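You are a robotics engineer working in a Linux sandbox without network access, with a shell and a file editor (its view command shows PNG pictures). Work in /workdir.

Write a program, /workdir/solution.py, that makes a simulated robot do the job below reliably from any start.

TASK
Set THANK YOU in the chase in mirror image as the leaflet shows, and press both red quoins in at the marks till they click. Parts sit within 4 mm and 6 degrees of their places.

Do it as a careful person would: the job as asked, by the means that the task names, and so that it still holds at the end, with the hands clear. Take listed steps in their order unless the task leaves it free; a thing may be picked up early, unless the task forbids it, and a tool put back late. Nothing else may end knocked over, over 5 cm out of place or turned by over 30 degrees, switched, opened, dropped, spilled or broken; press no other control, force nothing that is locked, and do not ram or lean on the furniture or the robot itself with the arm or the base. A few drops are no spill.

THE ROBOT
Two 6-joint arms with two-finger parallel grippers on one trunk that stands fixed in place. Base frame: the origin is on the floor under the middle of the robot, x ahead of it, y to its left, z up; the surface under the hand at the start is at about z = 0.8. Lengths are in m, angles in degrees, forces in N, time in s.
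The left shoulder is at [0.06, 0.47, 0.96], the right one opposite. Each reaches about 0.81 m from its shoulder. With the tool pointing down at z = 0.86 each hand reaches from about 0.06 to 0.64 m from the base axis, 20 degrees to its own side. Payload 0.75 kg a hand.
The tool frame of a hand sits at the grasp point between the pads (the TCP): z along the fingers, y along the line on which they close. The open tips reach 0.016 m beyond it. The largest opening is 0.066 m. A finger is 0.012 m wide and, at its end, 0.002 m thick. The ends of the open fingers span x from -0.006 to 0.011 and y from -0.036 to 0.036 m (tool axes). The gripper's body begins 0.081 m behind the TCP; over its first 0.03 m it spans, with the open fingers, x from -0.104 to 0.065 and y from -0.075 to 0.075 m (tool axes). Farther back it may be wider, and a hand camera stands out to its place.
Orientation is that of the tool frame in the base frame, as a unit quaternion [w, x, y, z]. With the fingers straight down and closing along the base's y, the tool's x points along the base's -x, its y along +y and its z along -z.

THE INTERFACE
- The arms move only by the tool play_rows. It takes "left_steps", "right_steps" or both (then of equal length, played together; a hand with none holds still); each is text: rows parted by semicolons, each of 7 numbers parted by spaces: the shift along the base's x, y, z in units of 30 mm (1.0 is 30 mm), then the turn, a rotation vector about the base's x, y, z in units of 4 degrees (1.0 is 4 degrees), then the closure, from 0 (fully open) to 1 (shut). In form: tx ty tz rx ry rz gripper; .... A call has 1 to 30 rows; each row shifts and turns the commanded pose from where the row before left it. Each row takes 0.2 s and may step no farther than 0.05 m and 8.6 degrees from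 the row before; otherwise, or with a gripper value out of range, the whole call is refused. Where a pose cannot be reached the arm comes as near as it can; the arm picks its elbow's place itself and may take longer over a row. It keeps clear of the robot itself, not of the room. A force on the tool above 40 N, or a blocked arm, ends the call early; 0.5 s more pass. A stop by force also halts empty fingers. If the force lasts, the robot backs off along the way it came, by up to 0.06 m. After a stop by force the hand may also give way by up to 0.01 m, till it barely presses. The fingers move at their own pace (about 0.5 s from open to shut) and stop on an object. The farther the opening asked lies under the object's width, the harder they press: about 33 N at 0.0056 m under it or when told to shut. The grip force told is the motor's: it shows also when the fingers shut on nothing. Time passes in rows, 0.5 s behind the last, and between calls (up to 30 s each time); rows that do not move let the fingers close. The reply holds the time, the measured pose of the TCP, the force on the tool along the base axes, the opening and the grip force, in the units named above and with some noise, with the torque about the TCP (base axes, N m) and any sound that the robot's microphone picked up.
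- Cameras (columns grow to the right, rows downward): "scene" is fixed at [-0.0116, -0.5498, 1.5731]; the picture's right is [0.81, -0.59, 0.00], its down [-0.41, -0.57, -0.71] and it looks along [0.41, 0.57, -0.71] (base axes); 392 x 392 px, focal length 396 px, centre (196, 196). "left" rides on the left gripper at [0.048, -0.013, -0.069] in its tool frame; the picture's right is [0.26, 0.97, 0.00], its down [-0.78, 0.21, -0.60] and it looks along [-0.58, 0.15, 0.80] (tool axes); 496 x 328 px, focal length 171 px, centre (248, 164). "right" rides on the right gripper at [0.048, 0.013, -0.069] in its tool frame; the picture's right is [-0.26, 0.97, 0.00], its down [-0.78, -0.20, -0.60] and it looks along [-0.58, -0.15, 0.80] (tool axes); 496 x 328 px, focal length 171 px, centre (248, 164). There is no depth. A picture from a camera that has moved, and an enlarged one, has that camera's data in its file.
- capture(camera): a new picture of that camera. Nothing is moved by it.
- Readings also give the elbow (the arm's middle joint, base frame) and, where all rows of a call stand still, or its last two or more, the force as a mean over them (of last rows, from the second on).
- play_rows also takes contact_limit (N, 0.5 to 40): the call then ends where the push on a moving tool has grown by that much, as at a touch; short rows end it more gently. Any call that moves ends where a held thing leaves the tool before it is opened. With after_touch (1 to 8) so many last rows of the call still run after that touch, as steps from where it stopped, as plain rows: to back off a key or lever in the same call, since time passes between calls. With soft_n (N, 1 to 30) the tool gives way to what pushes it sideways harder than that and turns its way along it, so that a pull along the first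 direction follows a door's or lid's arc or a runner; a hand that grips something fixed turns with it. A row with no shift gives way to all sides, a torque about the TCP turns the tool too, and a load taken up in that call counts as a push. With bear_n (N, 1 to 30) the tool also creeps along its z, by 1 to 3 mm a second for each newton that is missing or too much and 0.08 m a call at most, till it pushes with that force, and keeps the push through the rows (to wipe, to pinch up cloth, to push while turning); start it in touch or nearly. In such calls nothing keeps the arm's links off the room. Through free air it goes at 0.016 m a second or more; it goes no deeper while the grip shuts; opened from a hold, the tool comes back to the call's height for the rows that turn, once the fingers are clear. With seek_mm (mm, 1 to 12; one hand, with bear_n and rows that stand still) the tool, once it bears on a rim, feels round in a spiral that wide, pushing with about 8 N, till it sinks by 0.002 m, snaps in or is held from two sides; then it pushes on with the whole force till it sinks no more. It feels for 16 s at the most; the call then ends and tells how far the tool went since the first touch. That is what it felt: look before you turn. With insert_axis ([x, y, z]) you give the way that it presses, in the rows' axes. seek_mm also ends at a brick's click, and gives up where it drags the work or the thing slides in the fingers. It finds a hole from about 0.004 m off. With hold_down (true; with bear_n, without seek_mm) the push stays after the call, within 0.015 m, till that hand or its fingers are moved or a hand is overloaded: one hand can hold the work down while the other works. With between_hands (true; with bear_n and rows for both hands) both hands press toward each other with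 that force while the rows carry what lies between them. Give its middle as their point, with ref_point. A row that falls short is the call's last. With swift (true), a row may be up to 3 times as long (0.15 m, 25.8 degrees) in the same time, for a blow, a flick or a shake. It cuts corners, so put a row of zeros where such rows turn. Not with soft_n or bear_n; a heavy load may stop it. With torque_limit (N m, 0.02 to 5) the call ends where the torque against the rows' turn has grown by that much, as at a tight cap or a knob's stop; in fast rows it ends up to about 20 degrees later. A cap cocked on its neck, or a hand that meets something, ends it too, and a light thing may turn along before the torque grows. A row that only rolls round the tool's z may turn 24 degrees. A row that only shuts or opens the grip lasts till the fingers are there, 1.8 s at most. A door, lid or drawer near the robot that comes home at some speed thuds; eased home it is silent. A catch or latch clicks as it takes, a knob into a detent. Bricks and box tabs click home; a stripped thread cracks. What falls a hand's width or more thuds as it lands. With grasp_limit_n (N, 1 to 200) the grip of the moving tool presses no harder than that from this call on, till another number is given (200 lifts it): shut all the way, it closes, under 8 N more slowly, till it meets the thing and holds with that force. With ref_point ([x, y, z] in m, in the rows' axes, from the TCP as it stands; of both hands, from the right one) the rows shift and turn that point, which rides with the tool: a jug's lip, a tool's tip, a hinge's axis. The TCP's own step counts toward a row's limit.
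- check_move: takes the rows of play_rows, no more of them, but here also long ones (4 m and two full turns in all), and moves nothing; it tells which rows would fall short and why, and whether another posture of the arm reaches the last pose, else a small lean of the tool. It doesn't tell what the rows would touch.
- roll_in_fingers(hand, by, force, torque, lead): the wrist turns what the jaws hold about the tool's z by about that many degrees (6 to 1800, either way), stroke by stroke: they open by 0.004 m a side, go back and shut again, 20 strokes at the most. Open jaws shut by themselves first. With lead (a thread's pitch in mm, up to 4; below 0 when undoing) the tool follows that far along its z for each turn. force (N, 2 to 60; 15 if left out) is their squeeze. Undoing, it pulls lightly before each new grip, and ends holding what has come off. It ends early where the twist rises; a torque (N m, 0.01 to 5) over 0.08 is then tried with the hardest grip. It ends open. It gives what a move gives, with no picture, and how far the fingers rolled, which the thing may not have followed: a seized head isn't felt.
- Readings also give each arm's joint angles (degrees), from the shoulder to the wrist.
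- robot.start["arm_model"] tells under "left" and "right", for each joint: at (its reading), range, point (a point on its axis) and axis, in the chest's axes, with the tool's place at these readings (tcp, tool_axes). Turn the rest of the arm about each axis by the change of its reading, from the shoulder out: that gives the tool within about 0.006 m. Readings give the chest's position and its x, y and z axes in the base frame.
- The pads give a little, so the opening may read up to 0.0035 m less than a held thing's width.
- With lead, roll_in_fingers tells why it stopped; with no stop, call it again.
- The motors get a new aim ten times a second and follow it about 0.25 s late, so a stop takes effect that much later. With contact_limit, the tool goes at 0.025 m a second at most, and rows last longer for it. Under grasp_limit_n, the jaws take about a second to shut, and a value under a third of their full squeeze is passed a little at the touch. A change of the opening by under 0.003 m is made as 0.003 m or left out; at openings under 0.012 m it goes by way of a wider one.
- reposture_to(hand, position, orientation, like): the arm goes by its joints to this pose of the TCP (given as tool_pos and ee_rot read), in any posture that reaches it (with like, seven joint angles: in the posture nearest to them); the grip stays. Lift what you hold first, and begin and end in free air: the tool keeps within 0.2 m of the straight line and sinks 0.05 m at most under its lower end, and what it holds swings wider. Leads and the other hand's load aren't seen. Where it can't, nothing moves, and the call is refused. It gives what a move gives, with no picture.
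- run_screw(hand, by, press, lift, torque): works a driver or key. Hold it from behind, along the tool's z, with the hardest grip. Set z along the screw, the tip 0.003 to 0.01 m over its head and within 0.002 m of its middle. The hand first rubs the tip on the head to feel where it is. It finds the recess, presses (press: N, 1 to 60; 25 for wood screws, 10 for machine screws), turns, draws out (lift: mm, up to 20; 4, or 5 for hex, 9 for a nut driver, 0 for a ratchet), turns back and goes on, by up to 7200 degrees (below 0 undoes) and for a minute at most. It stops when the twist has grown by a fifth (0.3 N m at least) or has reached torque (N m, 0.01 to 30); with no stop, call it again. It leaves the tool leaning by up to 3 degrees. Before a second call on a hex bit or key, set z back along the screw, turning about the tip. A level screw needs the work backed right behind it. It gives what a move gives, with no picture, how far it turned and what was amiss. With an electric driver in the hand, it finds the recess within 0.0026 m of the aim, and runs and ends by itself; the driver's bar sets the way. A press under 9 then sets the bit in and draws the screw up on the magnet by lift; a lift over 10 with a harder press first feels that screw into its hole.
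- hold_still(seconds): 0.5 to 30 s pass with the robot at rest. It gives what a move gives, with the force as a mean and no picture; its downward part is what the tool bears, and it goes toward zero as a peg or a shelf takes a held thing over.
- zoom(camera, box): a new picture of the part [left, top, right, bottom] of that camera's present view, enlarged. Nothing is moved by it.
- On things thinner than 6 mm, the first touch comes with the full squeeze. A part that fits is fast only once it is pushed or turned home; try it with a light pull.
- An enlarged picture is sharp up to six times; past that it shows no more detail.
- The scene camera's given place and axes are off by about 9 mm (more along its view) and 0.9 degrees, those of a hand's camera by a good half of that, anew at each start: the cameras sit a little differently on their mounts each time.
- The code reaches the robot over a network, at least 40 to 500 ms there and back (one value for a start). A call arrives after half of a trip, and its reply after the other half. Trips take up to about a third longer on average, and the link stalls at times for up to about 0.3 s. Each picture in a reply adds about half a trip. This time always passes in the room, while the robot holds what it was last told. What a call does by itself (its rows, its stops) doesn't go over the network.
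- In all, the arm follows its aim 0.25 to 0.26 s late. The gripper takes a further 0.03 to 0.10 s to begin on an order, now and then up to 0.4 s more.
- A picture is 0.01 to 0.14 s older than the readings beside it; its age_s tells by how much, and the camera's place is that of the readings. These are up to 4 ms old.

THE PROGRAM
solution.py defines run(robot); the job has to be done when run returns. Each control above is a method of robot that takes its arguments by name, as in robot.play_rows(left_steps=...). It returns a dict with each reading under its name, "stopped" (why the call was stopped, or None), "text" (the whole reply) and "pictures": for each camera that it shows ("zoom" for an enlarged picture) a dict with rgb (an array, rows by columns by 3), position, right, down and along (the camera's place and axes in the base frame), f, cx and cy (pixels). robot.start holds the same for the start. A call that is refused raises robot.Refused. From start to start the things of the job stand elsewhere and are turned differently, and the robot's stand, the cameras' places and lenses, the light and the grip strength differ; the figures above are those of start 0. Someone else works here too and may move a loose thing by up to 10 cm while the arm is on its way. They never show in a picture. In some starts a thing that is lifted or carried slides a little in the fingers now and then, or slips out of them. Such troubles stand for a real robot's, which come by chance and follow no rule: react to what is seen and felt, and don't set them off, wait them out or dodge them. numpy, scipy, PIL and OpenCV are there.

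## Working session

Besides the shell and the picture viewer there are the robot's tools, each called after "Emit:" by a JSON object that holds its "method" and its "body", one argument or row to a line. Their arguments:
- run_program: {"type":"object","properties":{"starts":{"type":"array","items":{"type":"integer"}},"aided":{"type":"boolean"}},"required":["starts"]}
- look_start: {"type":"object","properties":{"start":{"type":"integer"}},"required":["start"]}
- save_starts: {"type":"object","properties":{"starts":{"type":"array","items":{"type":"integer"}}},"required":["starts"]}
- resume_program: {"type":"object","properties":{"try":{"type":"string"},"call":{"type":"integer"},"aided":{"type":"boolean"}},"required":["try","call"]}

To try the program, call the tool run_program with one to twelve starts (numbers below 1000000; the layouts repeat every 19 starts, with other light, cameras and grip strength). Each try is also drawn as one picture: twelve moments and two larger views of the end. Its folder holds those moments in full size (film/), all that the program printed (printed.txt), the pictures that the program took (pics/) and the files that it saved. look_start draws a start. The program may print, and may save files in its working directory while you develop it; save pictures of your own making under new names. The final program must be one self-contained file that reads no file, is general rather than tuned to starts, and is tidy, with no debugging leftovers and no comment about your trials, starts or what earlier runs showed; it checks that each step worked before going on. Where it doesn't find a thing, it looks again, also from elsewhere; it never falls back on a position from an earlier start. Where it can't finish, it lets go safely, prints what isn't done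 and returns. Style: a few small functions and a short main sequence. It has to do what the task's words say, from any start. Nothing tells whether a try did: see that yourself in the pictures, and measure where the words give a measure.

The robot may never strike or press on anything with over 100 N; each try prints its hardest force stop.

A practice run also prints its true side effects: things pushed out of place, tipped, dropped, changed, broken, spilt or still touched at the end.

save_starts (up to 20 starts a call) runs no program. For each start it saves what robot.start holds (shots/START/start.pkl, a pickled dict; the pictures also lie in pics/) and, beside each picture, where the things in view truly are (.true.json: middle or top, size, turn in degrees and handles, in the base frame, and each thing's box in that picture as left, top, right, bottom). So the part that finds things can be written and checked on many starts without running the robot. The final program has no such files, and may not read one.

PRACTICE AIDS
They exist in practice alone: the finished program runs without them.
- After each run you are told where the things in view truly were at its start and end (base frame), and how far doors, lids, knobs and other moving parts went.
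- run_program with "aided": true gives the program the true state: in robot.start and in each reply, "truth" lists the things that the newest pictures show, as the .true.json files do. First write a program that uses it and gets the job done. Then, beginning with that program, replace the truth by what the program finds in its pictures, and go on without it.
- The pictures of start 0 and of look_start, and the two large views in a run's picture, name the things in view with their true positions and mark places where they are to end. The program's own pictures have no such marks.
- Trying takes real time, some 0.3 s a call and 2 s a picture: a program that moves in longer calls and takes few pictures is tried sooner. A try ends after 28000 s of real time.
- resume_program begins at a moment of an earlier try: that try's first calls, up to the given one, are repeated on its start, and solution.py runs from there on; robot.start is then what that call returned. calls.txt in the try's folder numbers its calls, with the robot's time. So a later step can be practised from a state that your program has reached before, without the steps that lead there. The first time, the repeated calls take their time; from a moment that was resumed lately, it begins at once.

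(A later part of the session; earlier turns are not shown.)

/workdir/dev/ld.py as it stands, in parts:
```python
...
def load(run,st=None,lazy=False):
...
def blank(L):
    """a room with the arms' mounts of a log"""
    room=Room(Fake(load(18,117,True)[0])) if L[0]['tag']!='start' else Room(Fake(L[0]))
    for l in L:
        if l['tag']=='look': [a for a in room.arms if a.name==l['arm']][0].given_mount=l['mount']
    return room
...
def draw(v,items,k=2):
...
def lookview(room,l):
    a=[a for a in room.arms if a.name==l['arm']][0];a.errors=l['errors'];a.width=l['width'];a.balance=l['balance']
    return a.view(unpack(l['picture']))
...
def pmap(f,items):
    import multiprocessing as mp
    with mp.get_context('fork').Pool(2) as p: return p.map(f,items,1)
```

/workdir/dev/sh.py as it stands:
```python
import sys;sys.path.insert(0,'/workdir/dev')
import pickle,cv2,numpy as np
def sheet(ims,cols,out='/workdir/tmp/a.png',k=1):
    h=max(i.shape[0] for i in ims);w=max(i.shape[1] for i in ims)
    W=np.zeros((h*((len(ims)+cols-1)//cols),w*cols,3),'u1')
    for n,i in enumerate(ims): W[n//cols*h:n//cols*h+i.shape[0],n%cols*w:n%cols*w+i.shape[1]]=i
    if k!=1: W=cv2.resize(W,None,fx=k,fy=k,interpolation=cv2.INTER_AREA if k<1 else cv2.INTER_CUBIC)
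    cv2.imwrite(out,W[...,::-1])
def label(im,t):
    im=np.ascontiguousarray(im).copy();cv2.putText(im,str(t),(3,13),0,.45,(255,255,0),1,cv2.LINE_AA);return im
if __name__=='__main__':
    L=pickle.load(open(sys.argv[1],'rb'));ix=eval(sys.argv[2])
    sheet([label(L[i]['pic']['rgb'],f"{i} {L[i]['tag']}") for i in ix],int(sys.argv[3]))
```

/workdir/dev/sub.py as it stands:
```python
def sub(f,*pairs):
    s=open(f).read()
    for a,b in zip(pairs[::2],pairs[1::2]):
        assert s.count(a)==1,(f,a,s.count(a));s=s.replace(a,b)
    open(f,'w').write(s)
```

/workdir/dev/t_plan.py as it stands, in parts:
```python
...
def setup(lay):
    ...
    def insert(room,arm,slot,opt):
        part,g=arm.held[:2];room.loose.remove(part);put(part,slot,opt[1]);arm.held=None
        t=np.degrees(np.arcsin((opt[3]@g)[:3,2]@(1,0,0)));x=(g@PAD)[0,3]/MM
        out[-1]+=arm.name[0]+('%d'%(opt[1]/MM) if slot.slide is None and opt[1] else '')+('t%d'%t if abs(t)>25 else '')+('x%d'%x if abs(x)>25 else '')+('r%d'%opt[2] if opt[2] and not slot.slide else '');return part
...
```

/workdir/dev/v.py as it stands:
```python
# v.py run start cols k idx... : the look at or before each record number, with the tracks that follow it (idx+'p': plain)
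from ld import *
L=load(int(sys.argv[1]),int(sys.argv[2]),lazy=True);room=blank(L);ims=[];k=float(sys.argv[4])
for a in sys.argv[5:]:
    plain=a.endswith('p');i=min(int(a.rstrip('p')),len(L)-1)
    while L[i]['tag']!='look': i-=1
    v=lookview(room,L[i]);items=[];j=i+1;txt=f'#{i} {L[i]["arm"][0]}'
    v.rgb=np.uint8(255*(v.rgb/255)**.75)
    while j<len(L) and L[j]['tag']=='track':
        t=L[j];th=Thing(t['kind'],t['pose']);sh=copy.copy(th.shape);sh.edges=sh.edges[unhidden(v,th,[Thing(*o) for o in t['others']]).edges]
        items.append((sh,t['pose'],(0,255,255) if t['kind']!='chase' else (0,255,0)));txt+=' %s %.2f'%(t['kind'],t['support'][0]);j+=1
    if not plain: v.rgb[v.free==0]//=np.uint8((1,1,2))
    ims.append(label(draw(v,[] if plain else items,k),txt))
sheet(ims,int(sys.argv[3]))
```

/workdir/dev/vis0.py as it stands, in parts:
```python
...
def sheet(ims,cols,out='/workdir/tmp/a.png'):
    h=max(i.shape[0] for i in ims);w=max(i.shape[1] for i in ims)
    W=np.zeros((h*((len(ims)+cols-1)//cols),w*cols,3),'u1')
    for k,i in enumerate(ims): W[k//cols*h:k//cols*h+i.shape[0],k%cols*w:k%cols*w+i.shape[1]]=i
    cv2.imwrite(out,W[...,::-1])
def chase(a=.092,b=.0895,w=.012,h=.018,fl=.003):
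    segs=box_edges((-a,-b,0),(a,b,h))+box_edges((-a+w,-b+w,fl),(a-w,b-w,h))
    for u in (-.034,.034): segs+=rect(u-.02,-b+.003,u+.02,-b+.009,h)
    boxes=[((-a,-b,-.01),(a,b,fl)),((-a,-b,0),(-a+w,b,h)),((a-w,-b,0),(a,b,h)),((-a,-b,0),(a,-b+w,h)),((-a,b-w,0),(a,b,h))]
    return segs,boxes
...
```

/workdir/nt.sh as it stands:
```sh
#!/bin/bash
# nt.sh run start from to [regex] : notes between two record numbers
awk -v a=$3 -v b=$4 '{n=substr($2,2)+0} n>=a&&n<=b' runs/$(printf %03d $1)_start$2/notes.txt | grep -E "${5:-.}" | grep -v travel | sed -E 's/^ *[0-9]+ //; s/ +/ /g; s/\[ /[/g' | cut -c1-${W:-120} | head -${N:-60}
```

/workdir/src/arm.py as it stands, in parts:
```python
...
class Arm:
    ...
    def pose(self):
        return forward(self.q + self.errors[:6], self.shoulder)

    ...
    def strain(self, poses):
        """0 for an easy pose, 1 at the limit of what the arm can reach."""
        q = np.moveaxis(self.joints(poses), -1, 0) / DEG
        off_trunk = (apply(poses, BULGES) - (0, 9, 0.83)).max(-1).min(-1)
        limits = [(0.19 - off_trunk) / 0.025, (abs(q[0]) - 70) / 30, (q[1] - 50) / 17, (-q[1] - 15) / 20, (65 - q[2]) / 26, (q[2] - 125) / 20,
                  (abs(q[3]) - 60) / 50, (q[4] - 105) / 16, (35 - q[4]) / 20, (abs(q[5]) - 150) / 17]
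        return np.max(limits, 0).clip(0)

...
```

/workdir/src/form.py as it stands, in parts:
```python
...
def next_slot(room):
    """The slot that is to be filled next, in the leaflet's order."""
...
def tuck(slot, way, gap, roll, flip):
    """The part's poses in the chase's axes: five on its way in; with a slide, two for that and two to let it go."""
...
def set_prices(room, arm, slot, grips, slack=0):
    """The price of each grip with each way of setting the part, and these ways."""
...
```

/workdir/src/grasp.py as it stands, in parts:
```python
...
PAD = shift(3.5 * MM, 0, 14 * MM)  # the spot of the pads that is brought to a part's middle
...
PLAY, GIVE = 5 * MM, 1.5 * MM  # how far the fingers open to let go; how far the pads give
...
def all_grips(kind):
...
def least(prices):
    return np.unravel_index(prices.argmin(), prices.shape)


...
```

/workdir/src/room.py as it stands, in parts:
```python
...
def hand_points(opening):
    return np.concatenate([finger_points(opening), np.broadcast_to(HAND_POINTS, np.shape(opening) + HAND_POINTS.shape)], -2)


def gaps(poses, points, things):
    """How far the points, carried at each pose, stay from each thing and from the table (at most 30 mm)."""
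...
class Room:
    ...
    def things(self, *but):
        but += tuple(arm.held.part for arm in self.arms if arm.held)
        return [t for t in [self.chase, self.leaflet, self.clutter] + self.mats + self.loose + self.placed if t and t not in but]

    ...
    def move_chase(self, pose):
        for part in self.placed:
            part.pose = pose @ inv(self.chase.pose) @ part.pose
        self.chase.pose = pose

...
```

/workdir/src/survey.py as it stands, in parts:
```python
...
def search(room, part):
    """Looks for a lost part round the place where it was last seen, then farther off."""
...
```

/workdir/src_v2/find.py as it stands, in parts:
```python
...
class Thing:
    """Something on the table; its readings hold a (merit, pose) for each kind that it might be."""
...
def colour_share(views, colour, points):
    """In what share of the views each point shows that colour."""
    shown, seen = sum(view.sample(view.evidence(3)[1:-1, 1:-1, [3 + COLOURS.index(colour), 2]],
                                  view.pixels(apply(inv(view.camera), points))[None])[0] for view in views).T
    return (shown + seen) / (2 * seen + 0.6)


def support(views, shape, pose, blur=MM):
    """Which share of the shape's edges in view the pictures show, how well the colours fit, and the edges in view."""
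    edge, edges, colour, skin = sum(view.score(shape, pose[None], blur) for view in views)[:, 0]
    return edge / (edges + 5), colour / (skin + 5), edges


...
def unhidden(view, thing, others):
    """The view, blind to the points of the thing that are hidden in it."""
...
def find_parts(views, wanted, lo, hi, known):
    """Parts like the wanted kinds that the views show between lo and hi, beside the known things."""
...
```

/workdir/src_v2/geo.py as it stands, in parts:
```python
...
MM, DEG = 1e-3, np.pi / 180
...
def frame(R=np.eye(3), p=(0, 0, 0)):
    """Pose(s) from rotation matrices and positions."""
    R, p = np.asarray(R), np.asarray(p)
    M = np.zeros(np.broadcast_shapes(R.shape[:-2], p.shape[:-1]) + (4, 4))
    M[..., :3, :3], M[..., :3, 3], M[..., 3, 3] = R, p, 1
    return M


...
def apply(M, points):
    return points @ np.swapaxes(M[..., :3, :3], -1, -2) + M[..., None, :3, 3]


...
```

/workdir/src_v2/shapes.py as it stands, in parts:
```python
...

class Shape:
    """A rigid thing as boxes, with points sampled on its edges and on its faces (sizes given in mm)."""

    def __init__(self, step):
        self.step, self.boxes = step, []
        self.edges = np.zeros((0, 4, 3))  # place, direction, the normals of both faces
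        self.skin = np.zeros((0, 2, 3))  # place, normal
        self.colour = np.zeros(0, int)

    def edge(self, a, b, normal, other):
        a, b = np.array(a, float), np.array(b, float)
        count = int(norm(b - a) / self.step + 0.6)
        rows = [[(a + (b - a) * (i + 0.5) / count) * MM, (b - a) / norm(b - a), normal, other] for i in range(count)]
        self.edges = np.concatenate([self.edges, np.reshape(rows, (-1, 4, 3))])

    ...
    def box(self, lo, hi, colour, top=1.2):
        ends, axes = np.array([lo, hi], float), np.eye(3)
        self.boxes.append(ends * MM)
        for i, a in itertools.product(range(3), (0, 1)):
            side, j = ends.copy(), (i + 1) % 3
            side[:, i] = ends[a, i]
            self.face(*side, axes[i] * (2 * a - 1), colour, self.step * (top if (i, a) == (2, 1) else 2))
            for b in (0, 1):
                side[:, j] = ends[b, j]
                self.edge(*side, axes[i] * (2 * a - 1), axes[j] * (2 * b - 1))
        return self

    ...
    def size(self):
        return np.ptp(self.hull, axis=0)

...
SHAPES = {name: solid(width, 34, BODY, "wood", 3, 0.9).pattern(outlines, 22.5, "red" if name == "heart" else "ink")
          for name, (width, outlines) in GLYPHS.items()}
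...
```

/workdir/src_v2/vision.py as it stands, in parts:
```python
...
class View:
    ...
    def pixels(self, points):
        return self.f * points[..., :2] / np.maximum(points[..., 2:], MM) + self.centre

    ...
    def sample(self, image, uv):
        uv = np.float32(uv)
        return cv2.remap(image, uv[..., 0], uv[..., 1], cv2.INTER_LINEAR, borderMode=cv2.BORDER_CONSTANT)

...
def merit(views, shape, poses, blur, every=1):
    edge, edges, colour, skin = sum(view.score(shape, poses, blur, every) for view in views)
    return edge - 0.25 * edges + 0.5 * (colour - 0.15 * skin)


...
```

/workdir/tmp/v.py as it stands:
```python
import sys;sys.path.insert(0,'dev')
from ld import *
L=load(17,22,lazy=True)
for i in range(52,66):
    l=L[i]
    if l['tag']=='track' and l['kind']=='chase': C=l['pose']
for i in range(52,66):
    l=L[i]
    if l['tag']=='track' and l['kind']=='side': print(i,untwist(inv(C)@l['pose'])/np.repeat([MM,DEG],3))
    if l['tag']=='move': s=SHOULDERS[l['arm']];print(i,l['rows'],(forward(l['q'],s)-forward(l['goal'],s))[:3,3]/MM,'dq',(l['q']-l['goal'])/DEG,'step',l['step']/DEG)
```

View /workdir/tmp/a.png

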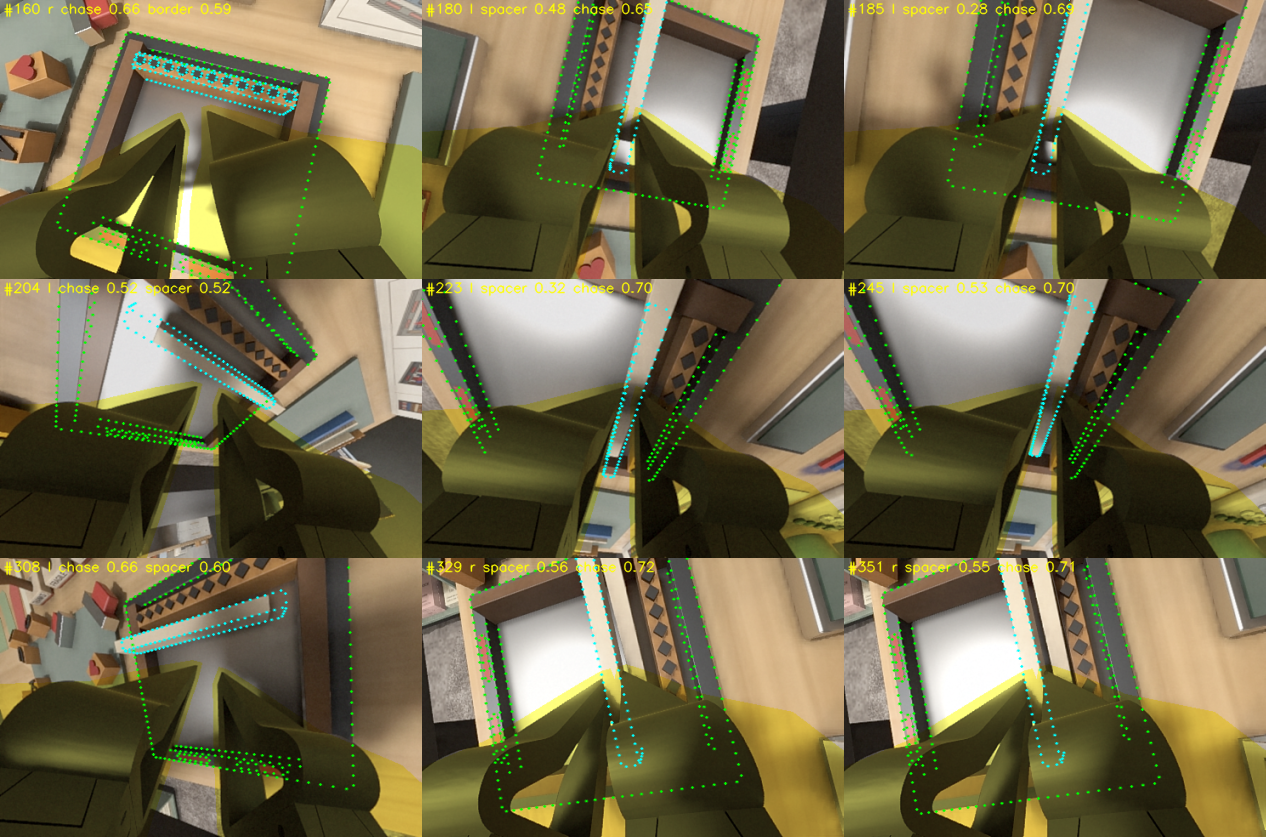

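```bash
cd /workdir && ./nt.sh 28 133 500 745 'plan|TROUBLE|inserted|clasp|JUMP|gather|slid|=====|placed'; python3 dev/v.py 28 133 3 0.85 520 524 530 546 555 572 599 619 742
```

```text
#502 plan spacer right insert (0.661)
#512 inserted spacer (0.000 0.028 15) rise -0.762 0.308 [1.7 -2.1 2.3 -0.4 -0.4 -0.1]
#517 slid 0.428 2.517
#528 placed spacer [-0.4 -0.5 0.8 0.7 0.1 -1.7] 0.696 
#529 ===== border 16
#529 plan border right hand_over (inf 2.950)
#534 clasp border 23.700 [1. 2. 1.8 -0.4 0.1 -0.3]
#535 TROUBLE the right arm was stopped
#545 gather missing () unsure ()
#545 gather missing () unsure ()
#545 gather missing () unsure ()
#545 gather missing () unsure ()
#545 plan border right hand_over (inf 3.032)
#550 clasp border 23.700 [-0.6 -0.4 1.7 0.4 -0.5 0.1]
#554 plan border right hand_over (2.653)
#564 clasp border 13.000 [1.6 -1.3 0.8 0.2 -0.2 0.1]
#565 plan border left insert (0.037)
#574 track border [12.7 -1. 6.1 0.4 -7.6 -0.9] 0.494 gain [22. -24. -14. 19. 4.] JUMP1
#576 inserted border (0.000 0.014 15) rise 2.259 15.091 [7.3 -2.9 11.4 -0.4 -5.4 -1.2]
#577 TROUBLE the border part did not go in
#577 plan border left insert (0.194)
#587 inserted border (0.000 0.014 15) rise -1.413 10.961 [2.7 2. 7.6 1.4 -5.2 0.4]
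#588 TROUBLE the border part did not go in
#588 plan border left insert (0.386)
#598 inserted border (0.000 0.014 15) rise 1.268 5.090 [-5.7 -1.2 6.1 0.6 -1.2 -1.5]
#603 slid 0.551 1.268
#613 track border [-0.8 -1. 7.8 0.6 8.8 1.2] 0.461 gain [22. 15. -15. 57. 89. 25. -61. -36. 9. -57. -26.] JUMP5
#614 placed border [-0.8 -1. 7.8 0.6 8.8 1.2] 0.461 JUMPED
#622 track border [-0.8 -1.3 7.8 -0.1 8.9 1.3] 0.440 gain [51. 49. 6. 167. 202. 47. -41. 1. 38. -39. 12.] JUMP5
#623 placed border [-0.8 -1.3 7.8 -0.1 8.9 1.3] 0.440 JUMPED
#623 TROUBLE the border part does not stand as it should
#623 plan border left insert (0.851 3.035)
#628 clasp border 13.000 [0.3 -0.7 0.9 0.1 0.2 0.3]
#632 plan border left insert (0.218)
#640 track border [-3.7 0.2 -3.7 -1. 10.7 -0.4] 0.275 gain [23. -33. -23. 23. 13.] JUMP1
#642 inserted border (0.000 0.014 15) rise -2.636 18.247 [7.9 5.2 9.9 -0. 9.2 -0.2]
#643 TROUBLE the border part did not go in
#643 plan border left insert (1.099)
#653 inserted border (0.000 0.014 15) rise 2.546 15.612 [-1.1 -7.8 10.5 -0.9 5.6 0.5]
#654 TROUBLE the border part did not go in
#654 plan border left insert (1.448)
#657 track border [-4.1 0.4 -7.4 0.4 12.8 0.6] 0.229 gain [19. -15. -7. 22. 21.] JUMP4
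#662 track border [12.4 0.9 13.9 2.5 6.5 -0.4] 0.477 gain [16. -24. -3. 13. 15.] JUMP1
#664 inserted border (0.000 0.014 15) rise 18.925 31.585 [22.3 5.4 28.1 4. 4.9 -0.6]
#665 TROUBLE the border part did not go in
#665 plan border left hand_over (2.909)
#673 track border [-32.9 3.9 3.6 2.6 0.9 0.1] 0.187 gain [25.] JUMP1
#675 clasp border 1.500 [-1.3 0.1 0.9 -0.1 -0.1 0.2]
#676 TROUBLE the other hand missed the border part
#676 plan border left hand_over (2.932)
#685 track border [-18.8 -2.9 -19.3 -2.5 -3.6 0.9] 0.445 gain [68.] JUMP1
#687 clasp border 13.000 [-1.4 -0.1 0.3 -0.1 -0.2 0. ]
#688 plan border right insert (0.412)
#697 track border [-4.5 -0.9 0.4 0.1 9.4 0.6] 0.673 gain [26. -23. -15. 23. -10.] JUMP1
#699 inserted border (0.000 0.014 15) rise -1.251 18.272 [-3.5 6.6 10.3 0.2 8.4 -1. ]
#700 TROUBLE the border part did not go in
#700 plan border right insert (1.273)
#710 inserted border (0.000 0.014 15) rise 2.218 9.906 [-1.2 5.7 7.9 1. 3.2 -0.4]
#711 TROUBLE the border part did not go in
#711 plan border right set_down (3.658)
```

View /workdir/tmp/a.png

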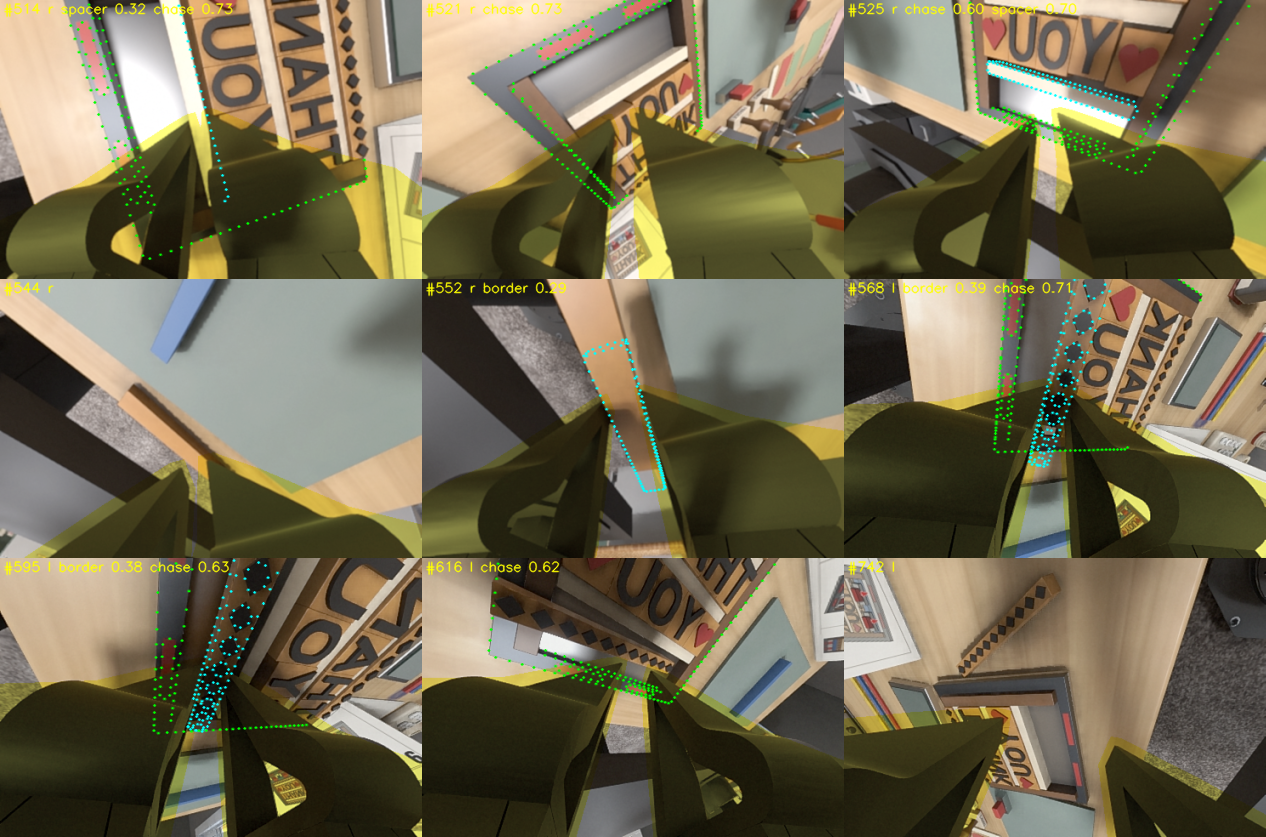

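```bash
cd /workdir && ./nt.sh 28 133 712 816 'TROUBLE|inserted|clasp|JUMP|gather|HEARD'; cat >> dev/ld.py <<'EOF'
def state(L,i):
    """the room of the last snapshot at or before record i"""
    import base64,zlib
    while L[i]['tag']!='state': i-=1
    S=pickle.loads(L[i]['S']);room=blank(L)
    def T(d):
        if d: t=Thing(d['kind'],d['pose']);vars(t).update(d);return t
    for a,d in zip(room.arms,S['arms']): vars(a).update(d)
    vars(room).update({k:[T(t) for t in v] if isinstance(v,list) else T(v) for k,v in S['room'].items()})
    return room
def chase_at(L,i):
    while not(L[i]['tag']=='track' and L[i]['kind']=='chase'): i-=1
    return L[i]['pose']
EOF
cat > dev/t_search.py <<'EOF'
from ld import *
L=load(28,133,lazy=True);room=state(L,730);room.move_chase(chase_at(L,730))
room.loose=[t for t in room.loose if t.kind!='border']
print(room.chase.pose[:3,3],[t.kind for t in room.loose])
for a,b in[(731,741),(731,747),(731,759)]:
    vs=[lookview(room,l) for l in L[a:b] if l['tag']=='look']
    P=np.array([[.436,.034,.818]]);print(len(vs),'share at truth',colour_share(vs,'type',P),[int(v.sample(v.free,v.pixels(apply(inv(v.camera),P))[None])[0,0]) for v in vs])
    known=[t for t in room.things() if t.kind not in('mat','clutter')]
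    lo,hi=np.array([.3,-.08]),np.array([.55,.2])
    grid=np.mgrid[lo[0]:hi[0]:4*MM,lo[1]:hi[1]:4*MM,.818:.819].reshape(3,-1).T;s=colour_share(vs,'type',grid);print(np.sort(s)[[-1,-100,-500,-1000]])
    F=find_parts(vs,['border'],lo,hi,known);print([(t.middle,t.readings['border'][0],support(vs,t.shape,t.pose)) for t in F])
sheet([label(draw(v,[(room.chase.shape,room.chase.pose)],.6),str(i)) for i,v in enumerate(vs[:12])],4)
EOF
python3 dev/t_search.py
```

```text
#725 clasp border 13.000 [-1.6 -1.3 2. 0.2 -0.2 0.1]
#729 HEARD (stopped in row 11 (right hand): the held thing left the tool; the commanded pose is now the measured one)
#730 TROUBLE the right arm was stopped on its way
#741 gather missing (border) unsure ()
#747 gather missing (border) unsure ()
#753 gather missing (border) unsure ()
#759 gather missing (border) unsure ()
#769 gather missing (border) unsure ()
#775 gather missing (border) unsure ()
#781 gather missing (border) unsure ()
#787 gather missing (border) unsure ()
#797 gather missing (border) unsure ()
#803 gather missing (border) unsure ()
#809 gather missing (border) unsure ()
#815 gather missing (border) unsure ()
[ 0.44  0.12  0.80] ['blue', 'quoin', 'quoin']
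5 share at truth [ 0.91] [1, 1, 1, 0, 1]
[ 0.92  0.87  0.78  0.65]
[(array([ 0.53,  0.18,  0.82]), np.float64(35.437740325927734), (np.float32(0.39625683), np.float32(0.036497176), np.float32(332.09344)))]
8 share at truth [ 0.93] [1, 1, 1, 0, 1, 1, 1, 0]
[ 0.94  0.89  0.79  0.69]
[]
14 share at truth [ 0.93] [1, 1, 1, 0, 1, 1, 1, 0, 1, 1, 0, 1, 0, 1]
[ 0.95  0.90  0.80  0.69]
[]
```

View /workdir/tmp/a.png

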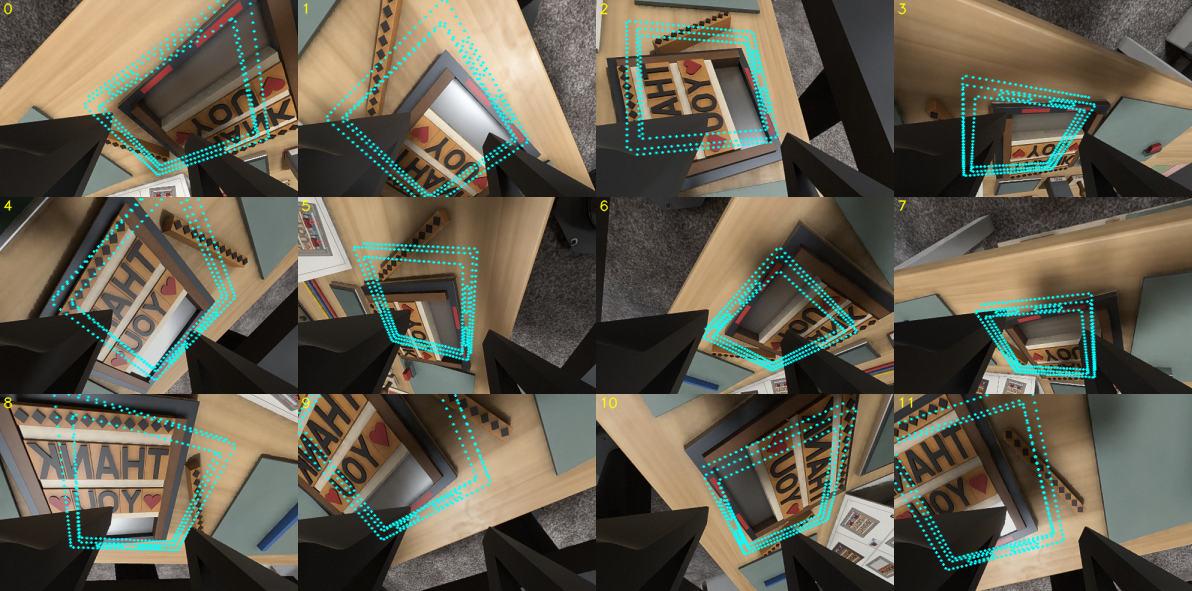

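```bash
cd /workdir && ./nt.sh 28 143 136 210 'plan|TROUBLE|inserted|clasp|border|slid|=====|placed'; for s in 136 142 149; do ./nt.sh 28 $s 0 2000 'TROUBLE|JUMP|inserted (sp|bo|bl|si)'; echo; done; python3 dev/v.py 28 143 3 0.85 149 158 163 174 192 203
```

```text
#146 placed side [0.2 0. -0.2 0.1 -0.1 0.1] 0.629 
#147 ===== border 2
#147 plan border right insert (0.788 0.752)
#150 track border [0.6 0.4 0.1 -0.3 0.2 -0.1] 0.601 gain [12.] 
#152 clasp border 13.000 [1.3 -0.7 -1.9 -0.1 0.2 0. ]
#155 track border [-0.3 0.1 0.8 -0.4 0.3 0.1] 0.603 gain [2. -74. -37. -41. -73.] 
#156 plan border right insert (0.392)
#159 track border [0.2 -0.2 1. 0. 0.4 0.4] 0.556 gain [1. -58. -41. -36. -61.] 
#164 track border [3.4 -0.6 -1.2 -0.5 -9.4 0.7] 0.482 gain [34. -8. 32. -17. -14.] JUMP1
#166 inserted border (0 0.010 0) rise -2.552 17.913 [-2. 1.3 10.8 -0.1 -8.8 0.5]
#167 TROUBLE the border part did not go in
#167 plan border right insert (1.002)
#170 track border [0.8 -0.2 -1.5 -0.5 -0.8 -0. ] 0.426 gain [0. -32. -29. -10. -42.] 
#175 track border [3.8 0.1 -3.3 0.3 -12.8 0.1] 0.393 gain [27. 3. 30. -18. -17.] JUMP3
#177 inserted border (0 0.010 0) rise -5.292 20.641 [-2.5 1.7 10.9 1. -11.1 -0.4]
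#178 TROUBLE the border part did not go in
#178 plan border right hand_over (2.959)
#181 track border [-0.5 -0.1 -0.4 -0. 0. 0.2] 0.414 gain [0. -35. -27. -16. -41.] 
#186 track border [25.5 -0.2 0.4 -0. 0.2 -0.1] 0.557 gain [17.] JUMP1
#188 clasp border 13.000 [0.9 0.6 0.2 0.2 -0.1 -0.1]
#189 plan border left insert (0.158)
#193 track border [-2.1 1.2 -4.6 -0.6 5.7 0.6] 0.581 gain [21. -26. 15. -32. -48.] JUMP1
#198 track border [-0.2 0. 0.3 -0.1 0.6 0.2] 0.541 gain [-0. -47. -19. -22. -42.] 
#200 inserted border (3.142 0.010 0) rise -0.308 0.664 [-0.9 1.1 3.2 -0. 0.4 0.4]
#209 track border [-0.6 1.2 0.7 0.7 -0.2 0.1] 0.593 gain [3. -55. -189. -85. -206. -85. -262. -229. -84. -217. -210.] 
#210 placed border [-0.6 1.2 0.7 0.7 -0.2 0.1] 0.593 
#80 inserted side (3.142 0.007 0) rise 0.059 0.456 [0.7 1.1 3.3 -0.1 0.1 0.1]
#117 inserted side (0 0.007 0) rise 0.947 1.682 [1. -0.1 4.3 -0.1 -0.3 0.2]
#153 inserted border (0 0.010 0) rise 1.325 3.336 [0.5 -2.8 5.3 0.3 -0.8 0.1]
#183 inserted spacer (0 0.027 0) rise -0.724 0.146 [1.5 2.7 2.7 -0. -0.4 -0.4]
#340 inserted spacer (3.142 0.041 15) rise -0.871 -0.141 [0.6 5.4 1.2 0.4 -0.3 -0. ]
#503 inserted spacer (3.142 0.031 15) rise -0.202 0.123 [-0.5 -6.1 1.5 -0.4 0. 0.3]
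#539 inserted border (0 0.014 15) rise 0.888 2.831 [0.8 -1.7 4.5 0.4 -0.8 -0.1]
#575 inserted blue (0 0.010 15) rise 0.594 0.672 [-1.1 2. 3.2 0.1 0. 0.1]

#89 track side [0.7 4.7 1.8 4.1 1.8 -2. ] 0.672 gain [17. -8. -6. 12. 4.] JUMP1
#100 inserted side (0 0.007 0) rise -0.900 -0.032 [-1.6 0.8 2.5 -0.8 -0.2 -0.5]
#137 inserted side (0 0.007 0) rise 0.164 0.917 [-0.8 0.2 3.5 0.6 -0.2 0.3]
#157 track border [10.8 -8.2 -1.1 1. 0.5 -11. ] 0.559 gain [31.] JUMP1
#161 track border [12.3 -0.2 0.1 -0.6 -0.5 -0.2] 0.630 gain [16.] JUMP1
#181 inserted border (0 0.010 0) rise -1.471 0.064 [-0.7 -1.1 2.3 0.4 0.6 -0.5]
#211 inserted spacer (0 0.032 0) rise 0.110 0.976 [0. 1.1 3.5 -0.5 -0.3 -0.3]
#368 inserted spacer (0 0.053 15) rise 0.335 0.443 [0.8 -2.1 2.9 0.1 0.1 -0.2]
#543 inserted spacer (0 0.030 15) rise 0.197 0.819 [0.9 1.4 3.3 0. -0.3 0. ]
#580 inserted border (0 0.014 15) rise 1.137 3.316 [0.4 -3.1 4.6 0.2 -0.8 -0.4]
#616 inserted blue (0 0.011 15) rise 0.917 2.689 [0.9 -1.8 4.5 -0.1 -0.8 -0.1]

#93 inserted side (0 0.007 0) rise -1.204 -0.151 [-0.4 -1.4 2.3 -0.1 0.4 -0.4]
#130 inserted side (0 0.007 0) rise 0.324 1.413 [1.4 0.3 3.9 0. -0.4 0.4]
#166 inserted border (0 0.014 0) rise 0.159 1.141 [-0.5 -1.7 3.7 -0.3 -0.4 -0.1]
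#196 inserted spacer (0 0.039 0) rise -0.840 -0.493 [-0.3 -1.9 2.3 -0.3 0.1 -0.3]
#266 track A [-1.8 -0.8 0.2 1.7 -0.2 -1.6] 0.556 gain [16. -15. -1. -3. -16.] JUMP1
#353 inserted spacer (3.142 0.057 15) rise -0.165 0.319 [0. 2.5 2.5 -0. 0.2 -0. ]
#516 inserted spacer (0 0.032 15) rise 0.896 1.026 [1.2 -1.1 3.8 -0.2 0.1 -0.3]
#552 inserted border (0 0.013 15) rise 0.384 0.943 [0.3 -0.1 3.9 1. 0. -0.3]
#588 inserted blue (0 0.011 15) rise -0.501 0.159 [0.6 -2.5 2.3 -0.1 0.4 -0.5]
```

View /workdir/tmp/a.png

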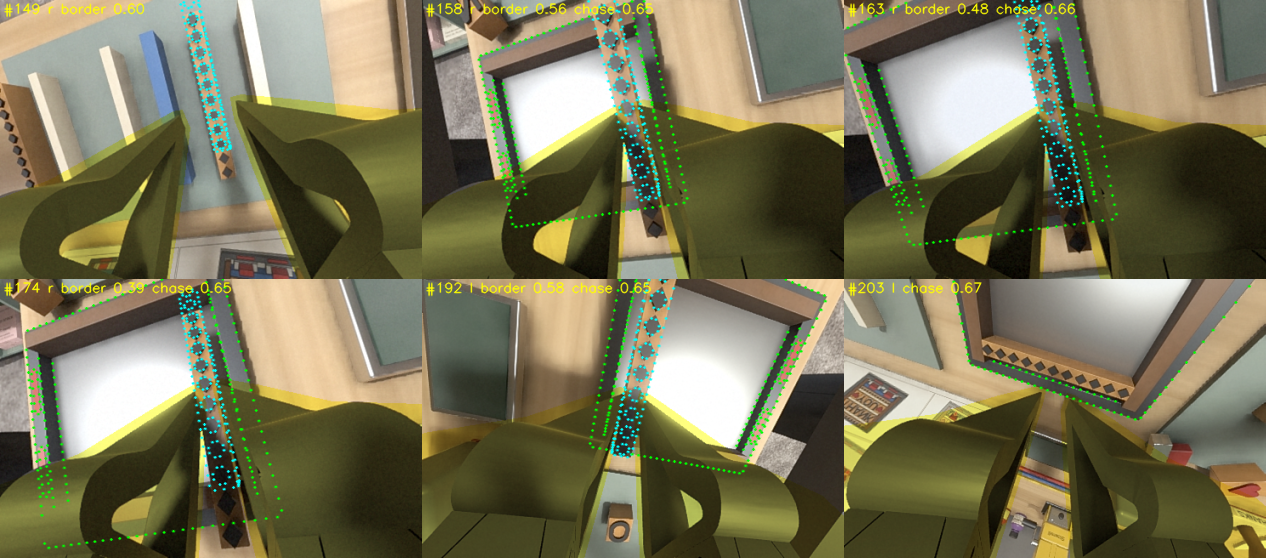

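```bash
cd /workdir && cat dev/t_find.py
```

```text
from ld import *
def one(a):
    lay,h=a;room,arm,vs,tr=dataset(lay,h);t0=time.time();cv2.setNumThreads(1)
    M=pickle.load(open(f'tmp/leaf{lay}.pkl','rb'));room.leaflet.pose=flat(M,M[2,3])@turn('x',62*DEG)
    TH=find_parts(vs,WANT[h],*zone(room,arm),room.things());F=[(t.kind,t.pose,t.readings[t.kind][0]-max([m for k,(m,_) in t.readings.items() if k!=t.kind]+[0])) for t in TH];out=[];used=[];bad=0
    for k,M,m in F:
        e,c,n=support(vs,SHAPES[k],M);p=middles(SHAPES[k],M);tilt=np.degrees(np.arccos(M[2,2]))
        tt=[t for t in tr if t['kind']==k and norm(p[:2]-t['centre'][:2])<.014];used+=tt
        flag='' if tt else '?' if sum(t['kind']==k for t in tr)==WANT[h].count(k) else '~'
        if tt:
            dy=(np.degrees(np.arctan2(M[1,0],M[0,0]))-tt[0]['yaw'])
            per=180 if k in('H','N','O') or k not in GLYPHS else 360
            if abs(tilt-tt[0]['tilt'])>7: flag+='/t%d'%tt[0]['tilt']
            elif tilt<40 and abs((dy+per/2)%per-per/2)>6: flag+='/y%d'%((dy+180)%360-180)
        if flag.strip('~') or flag and (e<.55 and k!='quoin' or e<.42 or 4<tilt%90<86) or e<.38 or m<25 or len(sys.argv)>3: out.append(f"{k}{flag}:{tilt:.0f}({e*100:.0f},{c*100:.0f},{n:.0f},m{m:.0f})")
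    miss=[(t['kind'],t['tilt']) for t in tr if not any(t is u for u in used)]
    T=pickle.load(open(f'tmp/T{lay}{h[0]}.pkl','rb'));miss+=[(k,int(merit(vs,SHAPES[k],M[None],MM)[0])) for k,M,*_ in T if h=='right' and not any(k==k2 and norm(untwist(inv(M)@M2)[:3])<.004 or norm(middles(SHAPES[k],M)-middles(SHAPES[k2],M2))<.002 for k2,M2,_ in F)]
    print(lay,h[0],'%.0fs'%(time.time()-t0),*out,'' if len(F)==len(WANT[h]) else 'ONLY%d'%len(F),*(['MISS',miss] if miss else []),flush=True)
    pickle.dump(F,open(f'tmp/F{lay}{h[0]}.pkl','wb'))
pmap(one,[(l,h) for l in eval(sys.argv[1]) for h in SHOULDERS if h[0] in sys.argv[2]])
```

```bash
cd /workdir && cp -r src src_v3 && python3 - <<'EOF'
import sys;sys.path.insert(0,'dev')
from sub import sub
sub('src/shapes.py',"""        count = int(norm(b - a) / self.step + 0.6)
""","""        count = int(norm(b - a) / self.step * density + 0.6)
""","def edge(self, a, b, normal, other):","def edge(self, a, b, normal, other, density=1):",
"""                self.edge(*side, axes[i] * (2 * a - 1), axes[j] * (2 * b - 1))
""","""                end = norm(side[1] - side[0]) < np.ptp(ends, axis=0).max() / 5  # of a stick; few, so they count more
                self.edge(*side, axes[i] * (2 * a - 1), axes[j] * (2 * b - 1), DENS if end and hi[0] < 80 else 1)
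""","class Shape:","DENS = float(__import__('os').environ.get('DENS', 2))\nclass Shape:")
EOF
cat > dev/t_scan.py <<'EOF'
from ld import *
def one(st):
    L=load(28,st,lazy=True);room=blank(L);out=[]
    for i,l in enumerate(L):
        if l['tag']=='look': last=l
        if l['tag']=='track' and SHAPES[l['kind']].size[0]>.1 and l['kind']!='chase' and len(l['cameras'])==1:
            v=lookview(room,last);t=Thing(l['kind'],l['pose']);v=unhidden(v,t,[Thing(*o) for o in l['others']])
            xs=np.arange(-60,61);m=merit([v],t.shape,t.pose@frame(p=np.outer(xs,(MM,0,0))),.7*MM)
            k=m.argmax();g=m[k]-m[58:63].max()
            out.append((i,l['kind'][:2],xs[k],g,m[58:63].max()-max(m[:55].max(),m[66:].max())))
    print(st,'n',len(out),'median margin %.1f'%np.median([o[4] for o in out]),' '.join('#%d%s%+d:%.0f'%o[:4] for o in out if o[3]>3),flush=True)
pmap(one,eval(sys.argv[1]))
EOF
for d in 1 2 3; do echo DENS $d; DENS=$d python3 dev/t_scan.py "[136,142,143,149]"; done; DENS=2 python3 dev/t_scan.py "[133,135]"
```

```text
DENS 1
136 n 38 median margin 1.4 
142 n 42 median margin 0.6 #157bo+12:11 #569bo-24:4
149 n 40 median margin 1.5 
143 n 46 median margin 0.4 #150bo+24:33 #155bo+24:16 #159bo+24:9 #164bo+24:16 #170bo+24:19 #175bo+24:13 #181bo+24:11
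DENS 2
136 n 38 median margin 2.0 
142 n 42 median margin 1.5 #157bo+12:13 #569bo-24:3
149 n 40 median margin 2.6 #86si-4:4 #91si-5:3
143 n 46 median margin 0.5 #150bo+24:34 #155bo+24:19 #159bo+24:10 #164bo+24:20 #170bo+24:20 #175bo+24:13 #181bo+24:15
DENS 3
136 n 38 median margin 2.3 
142 n 42 median margin 1.9 #157bo+12:15
149 n 40 median margin 3.3 #86si-5:5 #91si-5:4
143 n 46 median margin 0.6 #150bo+24:37 #155bo+24:21 #159bo+24:12 #164bo+24:23 #170bo+24:21 #175bo+24:15 #181bo+24:18 #616bl+59:4 #621bl+7:4
133 n 61 median margin -0.7 #548bo+37:26 #553bo+37:20 #557bo+36:24 #562bo+36:18 #569bo+36:13 #574bo+24:4 #580bo+24:17 #585bo+48:6 #591bo+24:6 #596bo+36:8 #601bo+48:8 #626bo-24:35 #631bo-48:26 #635bo-48:27 #640bo-24:17 #646bo-48:18 #651bo-59:11 #657bo-36:4 #673bo-60:6 #685bo-12:11 #719bo-12:12 #723bo-12:11
135 n 98 median margin -0.5 #172sp+5:5 #177sp+21:5 #181sp+6:4 #210sp+15:13 #215sp+11:11 #219sp+16:9 #224sp+29:12 #230sp+27:9 #235sp+30:9 #241sp+29:12 #246sp+12:4 #257sp+26:9 #263sp+30:8 #268sp+34:8 #274sp+28:3 #279sp+30:7 #285sp+32:8 #290sp+27:6 #374sp+48:4 #828sp-4:3
```

```bash
cd /workdir && cat > dev/t_l4.py <<'EOF'
from t_plan import *
room=setup(4);slot=next_slot(room);g=all_grips('side')
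for rolls in ([0,10,18],[25],[30]):
  for arm in room.arms:
    s=slot._replace(rolls=rolls);P,opts=set_prices(room,arm,s,g,3);i,o=least(P);path=room.chase.pose@tuck(s,*opts[o])@g.poses[i]
    print(rolls,arm.name,P.min().round(1),'grip',g.prices[i].round(1),(g.poses[i]@PAD)[:3,3]/MM,opts[o][:3],'toolz',path[4][:3,2],'strain',arm.strain(path),'gaps',gaps(path[[2,-1]],hand_points(g.widths[i]+PLAY),[room.chase,room.leaflet,room.clutter])[:3].T/MM)
print(room.chase.pose[:3,3],room.leaflet.pose[:3,3],room.clutter.pose[:3,3])
for lay in range(19):
    r=setup(lay);print(lay,r.chase.pose[:2,3].round(3),round(np.arctan2(r.chase.pose[1,0],r.chase.pose[0,0])/DEG),end=' | ')
EOF
python3 dev/t_l4.py
```

```text
[0, 10, 18] left 9.3 grip 1.1 [ 43.41   0.00  12.57] (3.141592653589793, 0.007, 18) toolz [ 0.25 -0.61 -0.75] strain [ 0.47  0.45  0.39  0.53  0.59  0.60  0.74  0.71  0.71] gaps [[ 10.71  30.00  30.00]
 [  1.02  30.00  30.00]]
[0, 10, 18] right 10.3 grip 1.7 [-63.74   0.00  12.57] (0, 0.007, 18) toolz [ 0.24  0.61 -0.75] strain [ 0.61  0.59  0.53  0.69  0.76  0.77  0.93  0.90  0.89] gaps [[  3.12  30.00  30.00]
 [  0.37  30.00  30.00]]
[25] left 11.2 grip 0.1 [-20.33   0.00   9.00] (3.141592653589793, 0.007, 25) toolz [ 0.37 -0.50 -0.78] strain [ 0.49  0.46  0.40  0.57  0.64  0.65  0.79  0.76  0.76] gaps [[ 11.04  30.00  30.00]
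 [  0.07  30.00  30.00]]
[25] right 16.1 grip 1.1 [-61.00   0.00   9.00] (0, 0.007, 25) toolz [ 0.34  0.61 -0.72] strain [ 0.30  0.35  0.31  0.36  0.42  0.43  0.55  0.53  0.52] gaps [[ 0.06 30.00 30.00]
 [-2.55 30.00 30.00]]
[30] left inf grip 1.1 [-61.00   0.00   9.00] (0, 0.007, 30) toolz [ 0.50  0.00 -0.87] strain [ 2.06  2.06  2.06  1.33  1.13  1.14  1.35  1.30  1.29] gaps [[ 19.66  30.00  30.00]
 [  1.81  30.00  30.00]]
[30] right inf grip 1.1 [-61.00   0.00   9.00] (0, 0.007, 30) toolz [ 0.50  0.00 -0.87] strain [ 2.05  2.05  2.05  2.05  2.05  2.05  2.05  2.05  2.05] gaps [[ 19.66  30.00  30.00]
 [  1.81  30.00  30.00]]
[ 0.55  0.02  0.80] [ 0.71 -0.30  0.80] [ 0.84  0.17  0.80]
0 [ 0.44  0.12] -90 | 1 [ 0.50  0.01] -86 | 2 [ 0.41  0.07] -89 | 3 [ 0.39  0.07] -91 | 4 [ 0.55  0.02] -180 | 5 [ 0.41  0.10] -90 | 6 [ 0.47  0.17] 89 | 7 [ 0.53  0.01] -88 | 8 [ 0.45  0.01] 173 | 9 [ 0.40  0.02] -93 | 10 [ 0.41  0.02] -89 | 11 [ 0.49  0.12] -89 | 12 [ 0.55  0.01] -93 | 13 [ 0.52  0.03] -94 | 14 [ 0.51  0.03] -91 | 15 [ 0.43 -0.04] -96 | 16 [ 0.44  0.06] -90 | 17 [ 0.56  0.02] -91 | 18 [ 0.36 -0.04] -93 | 
```

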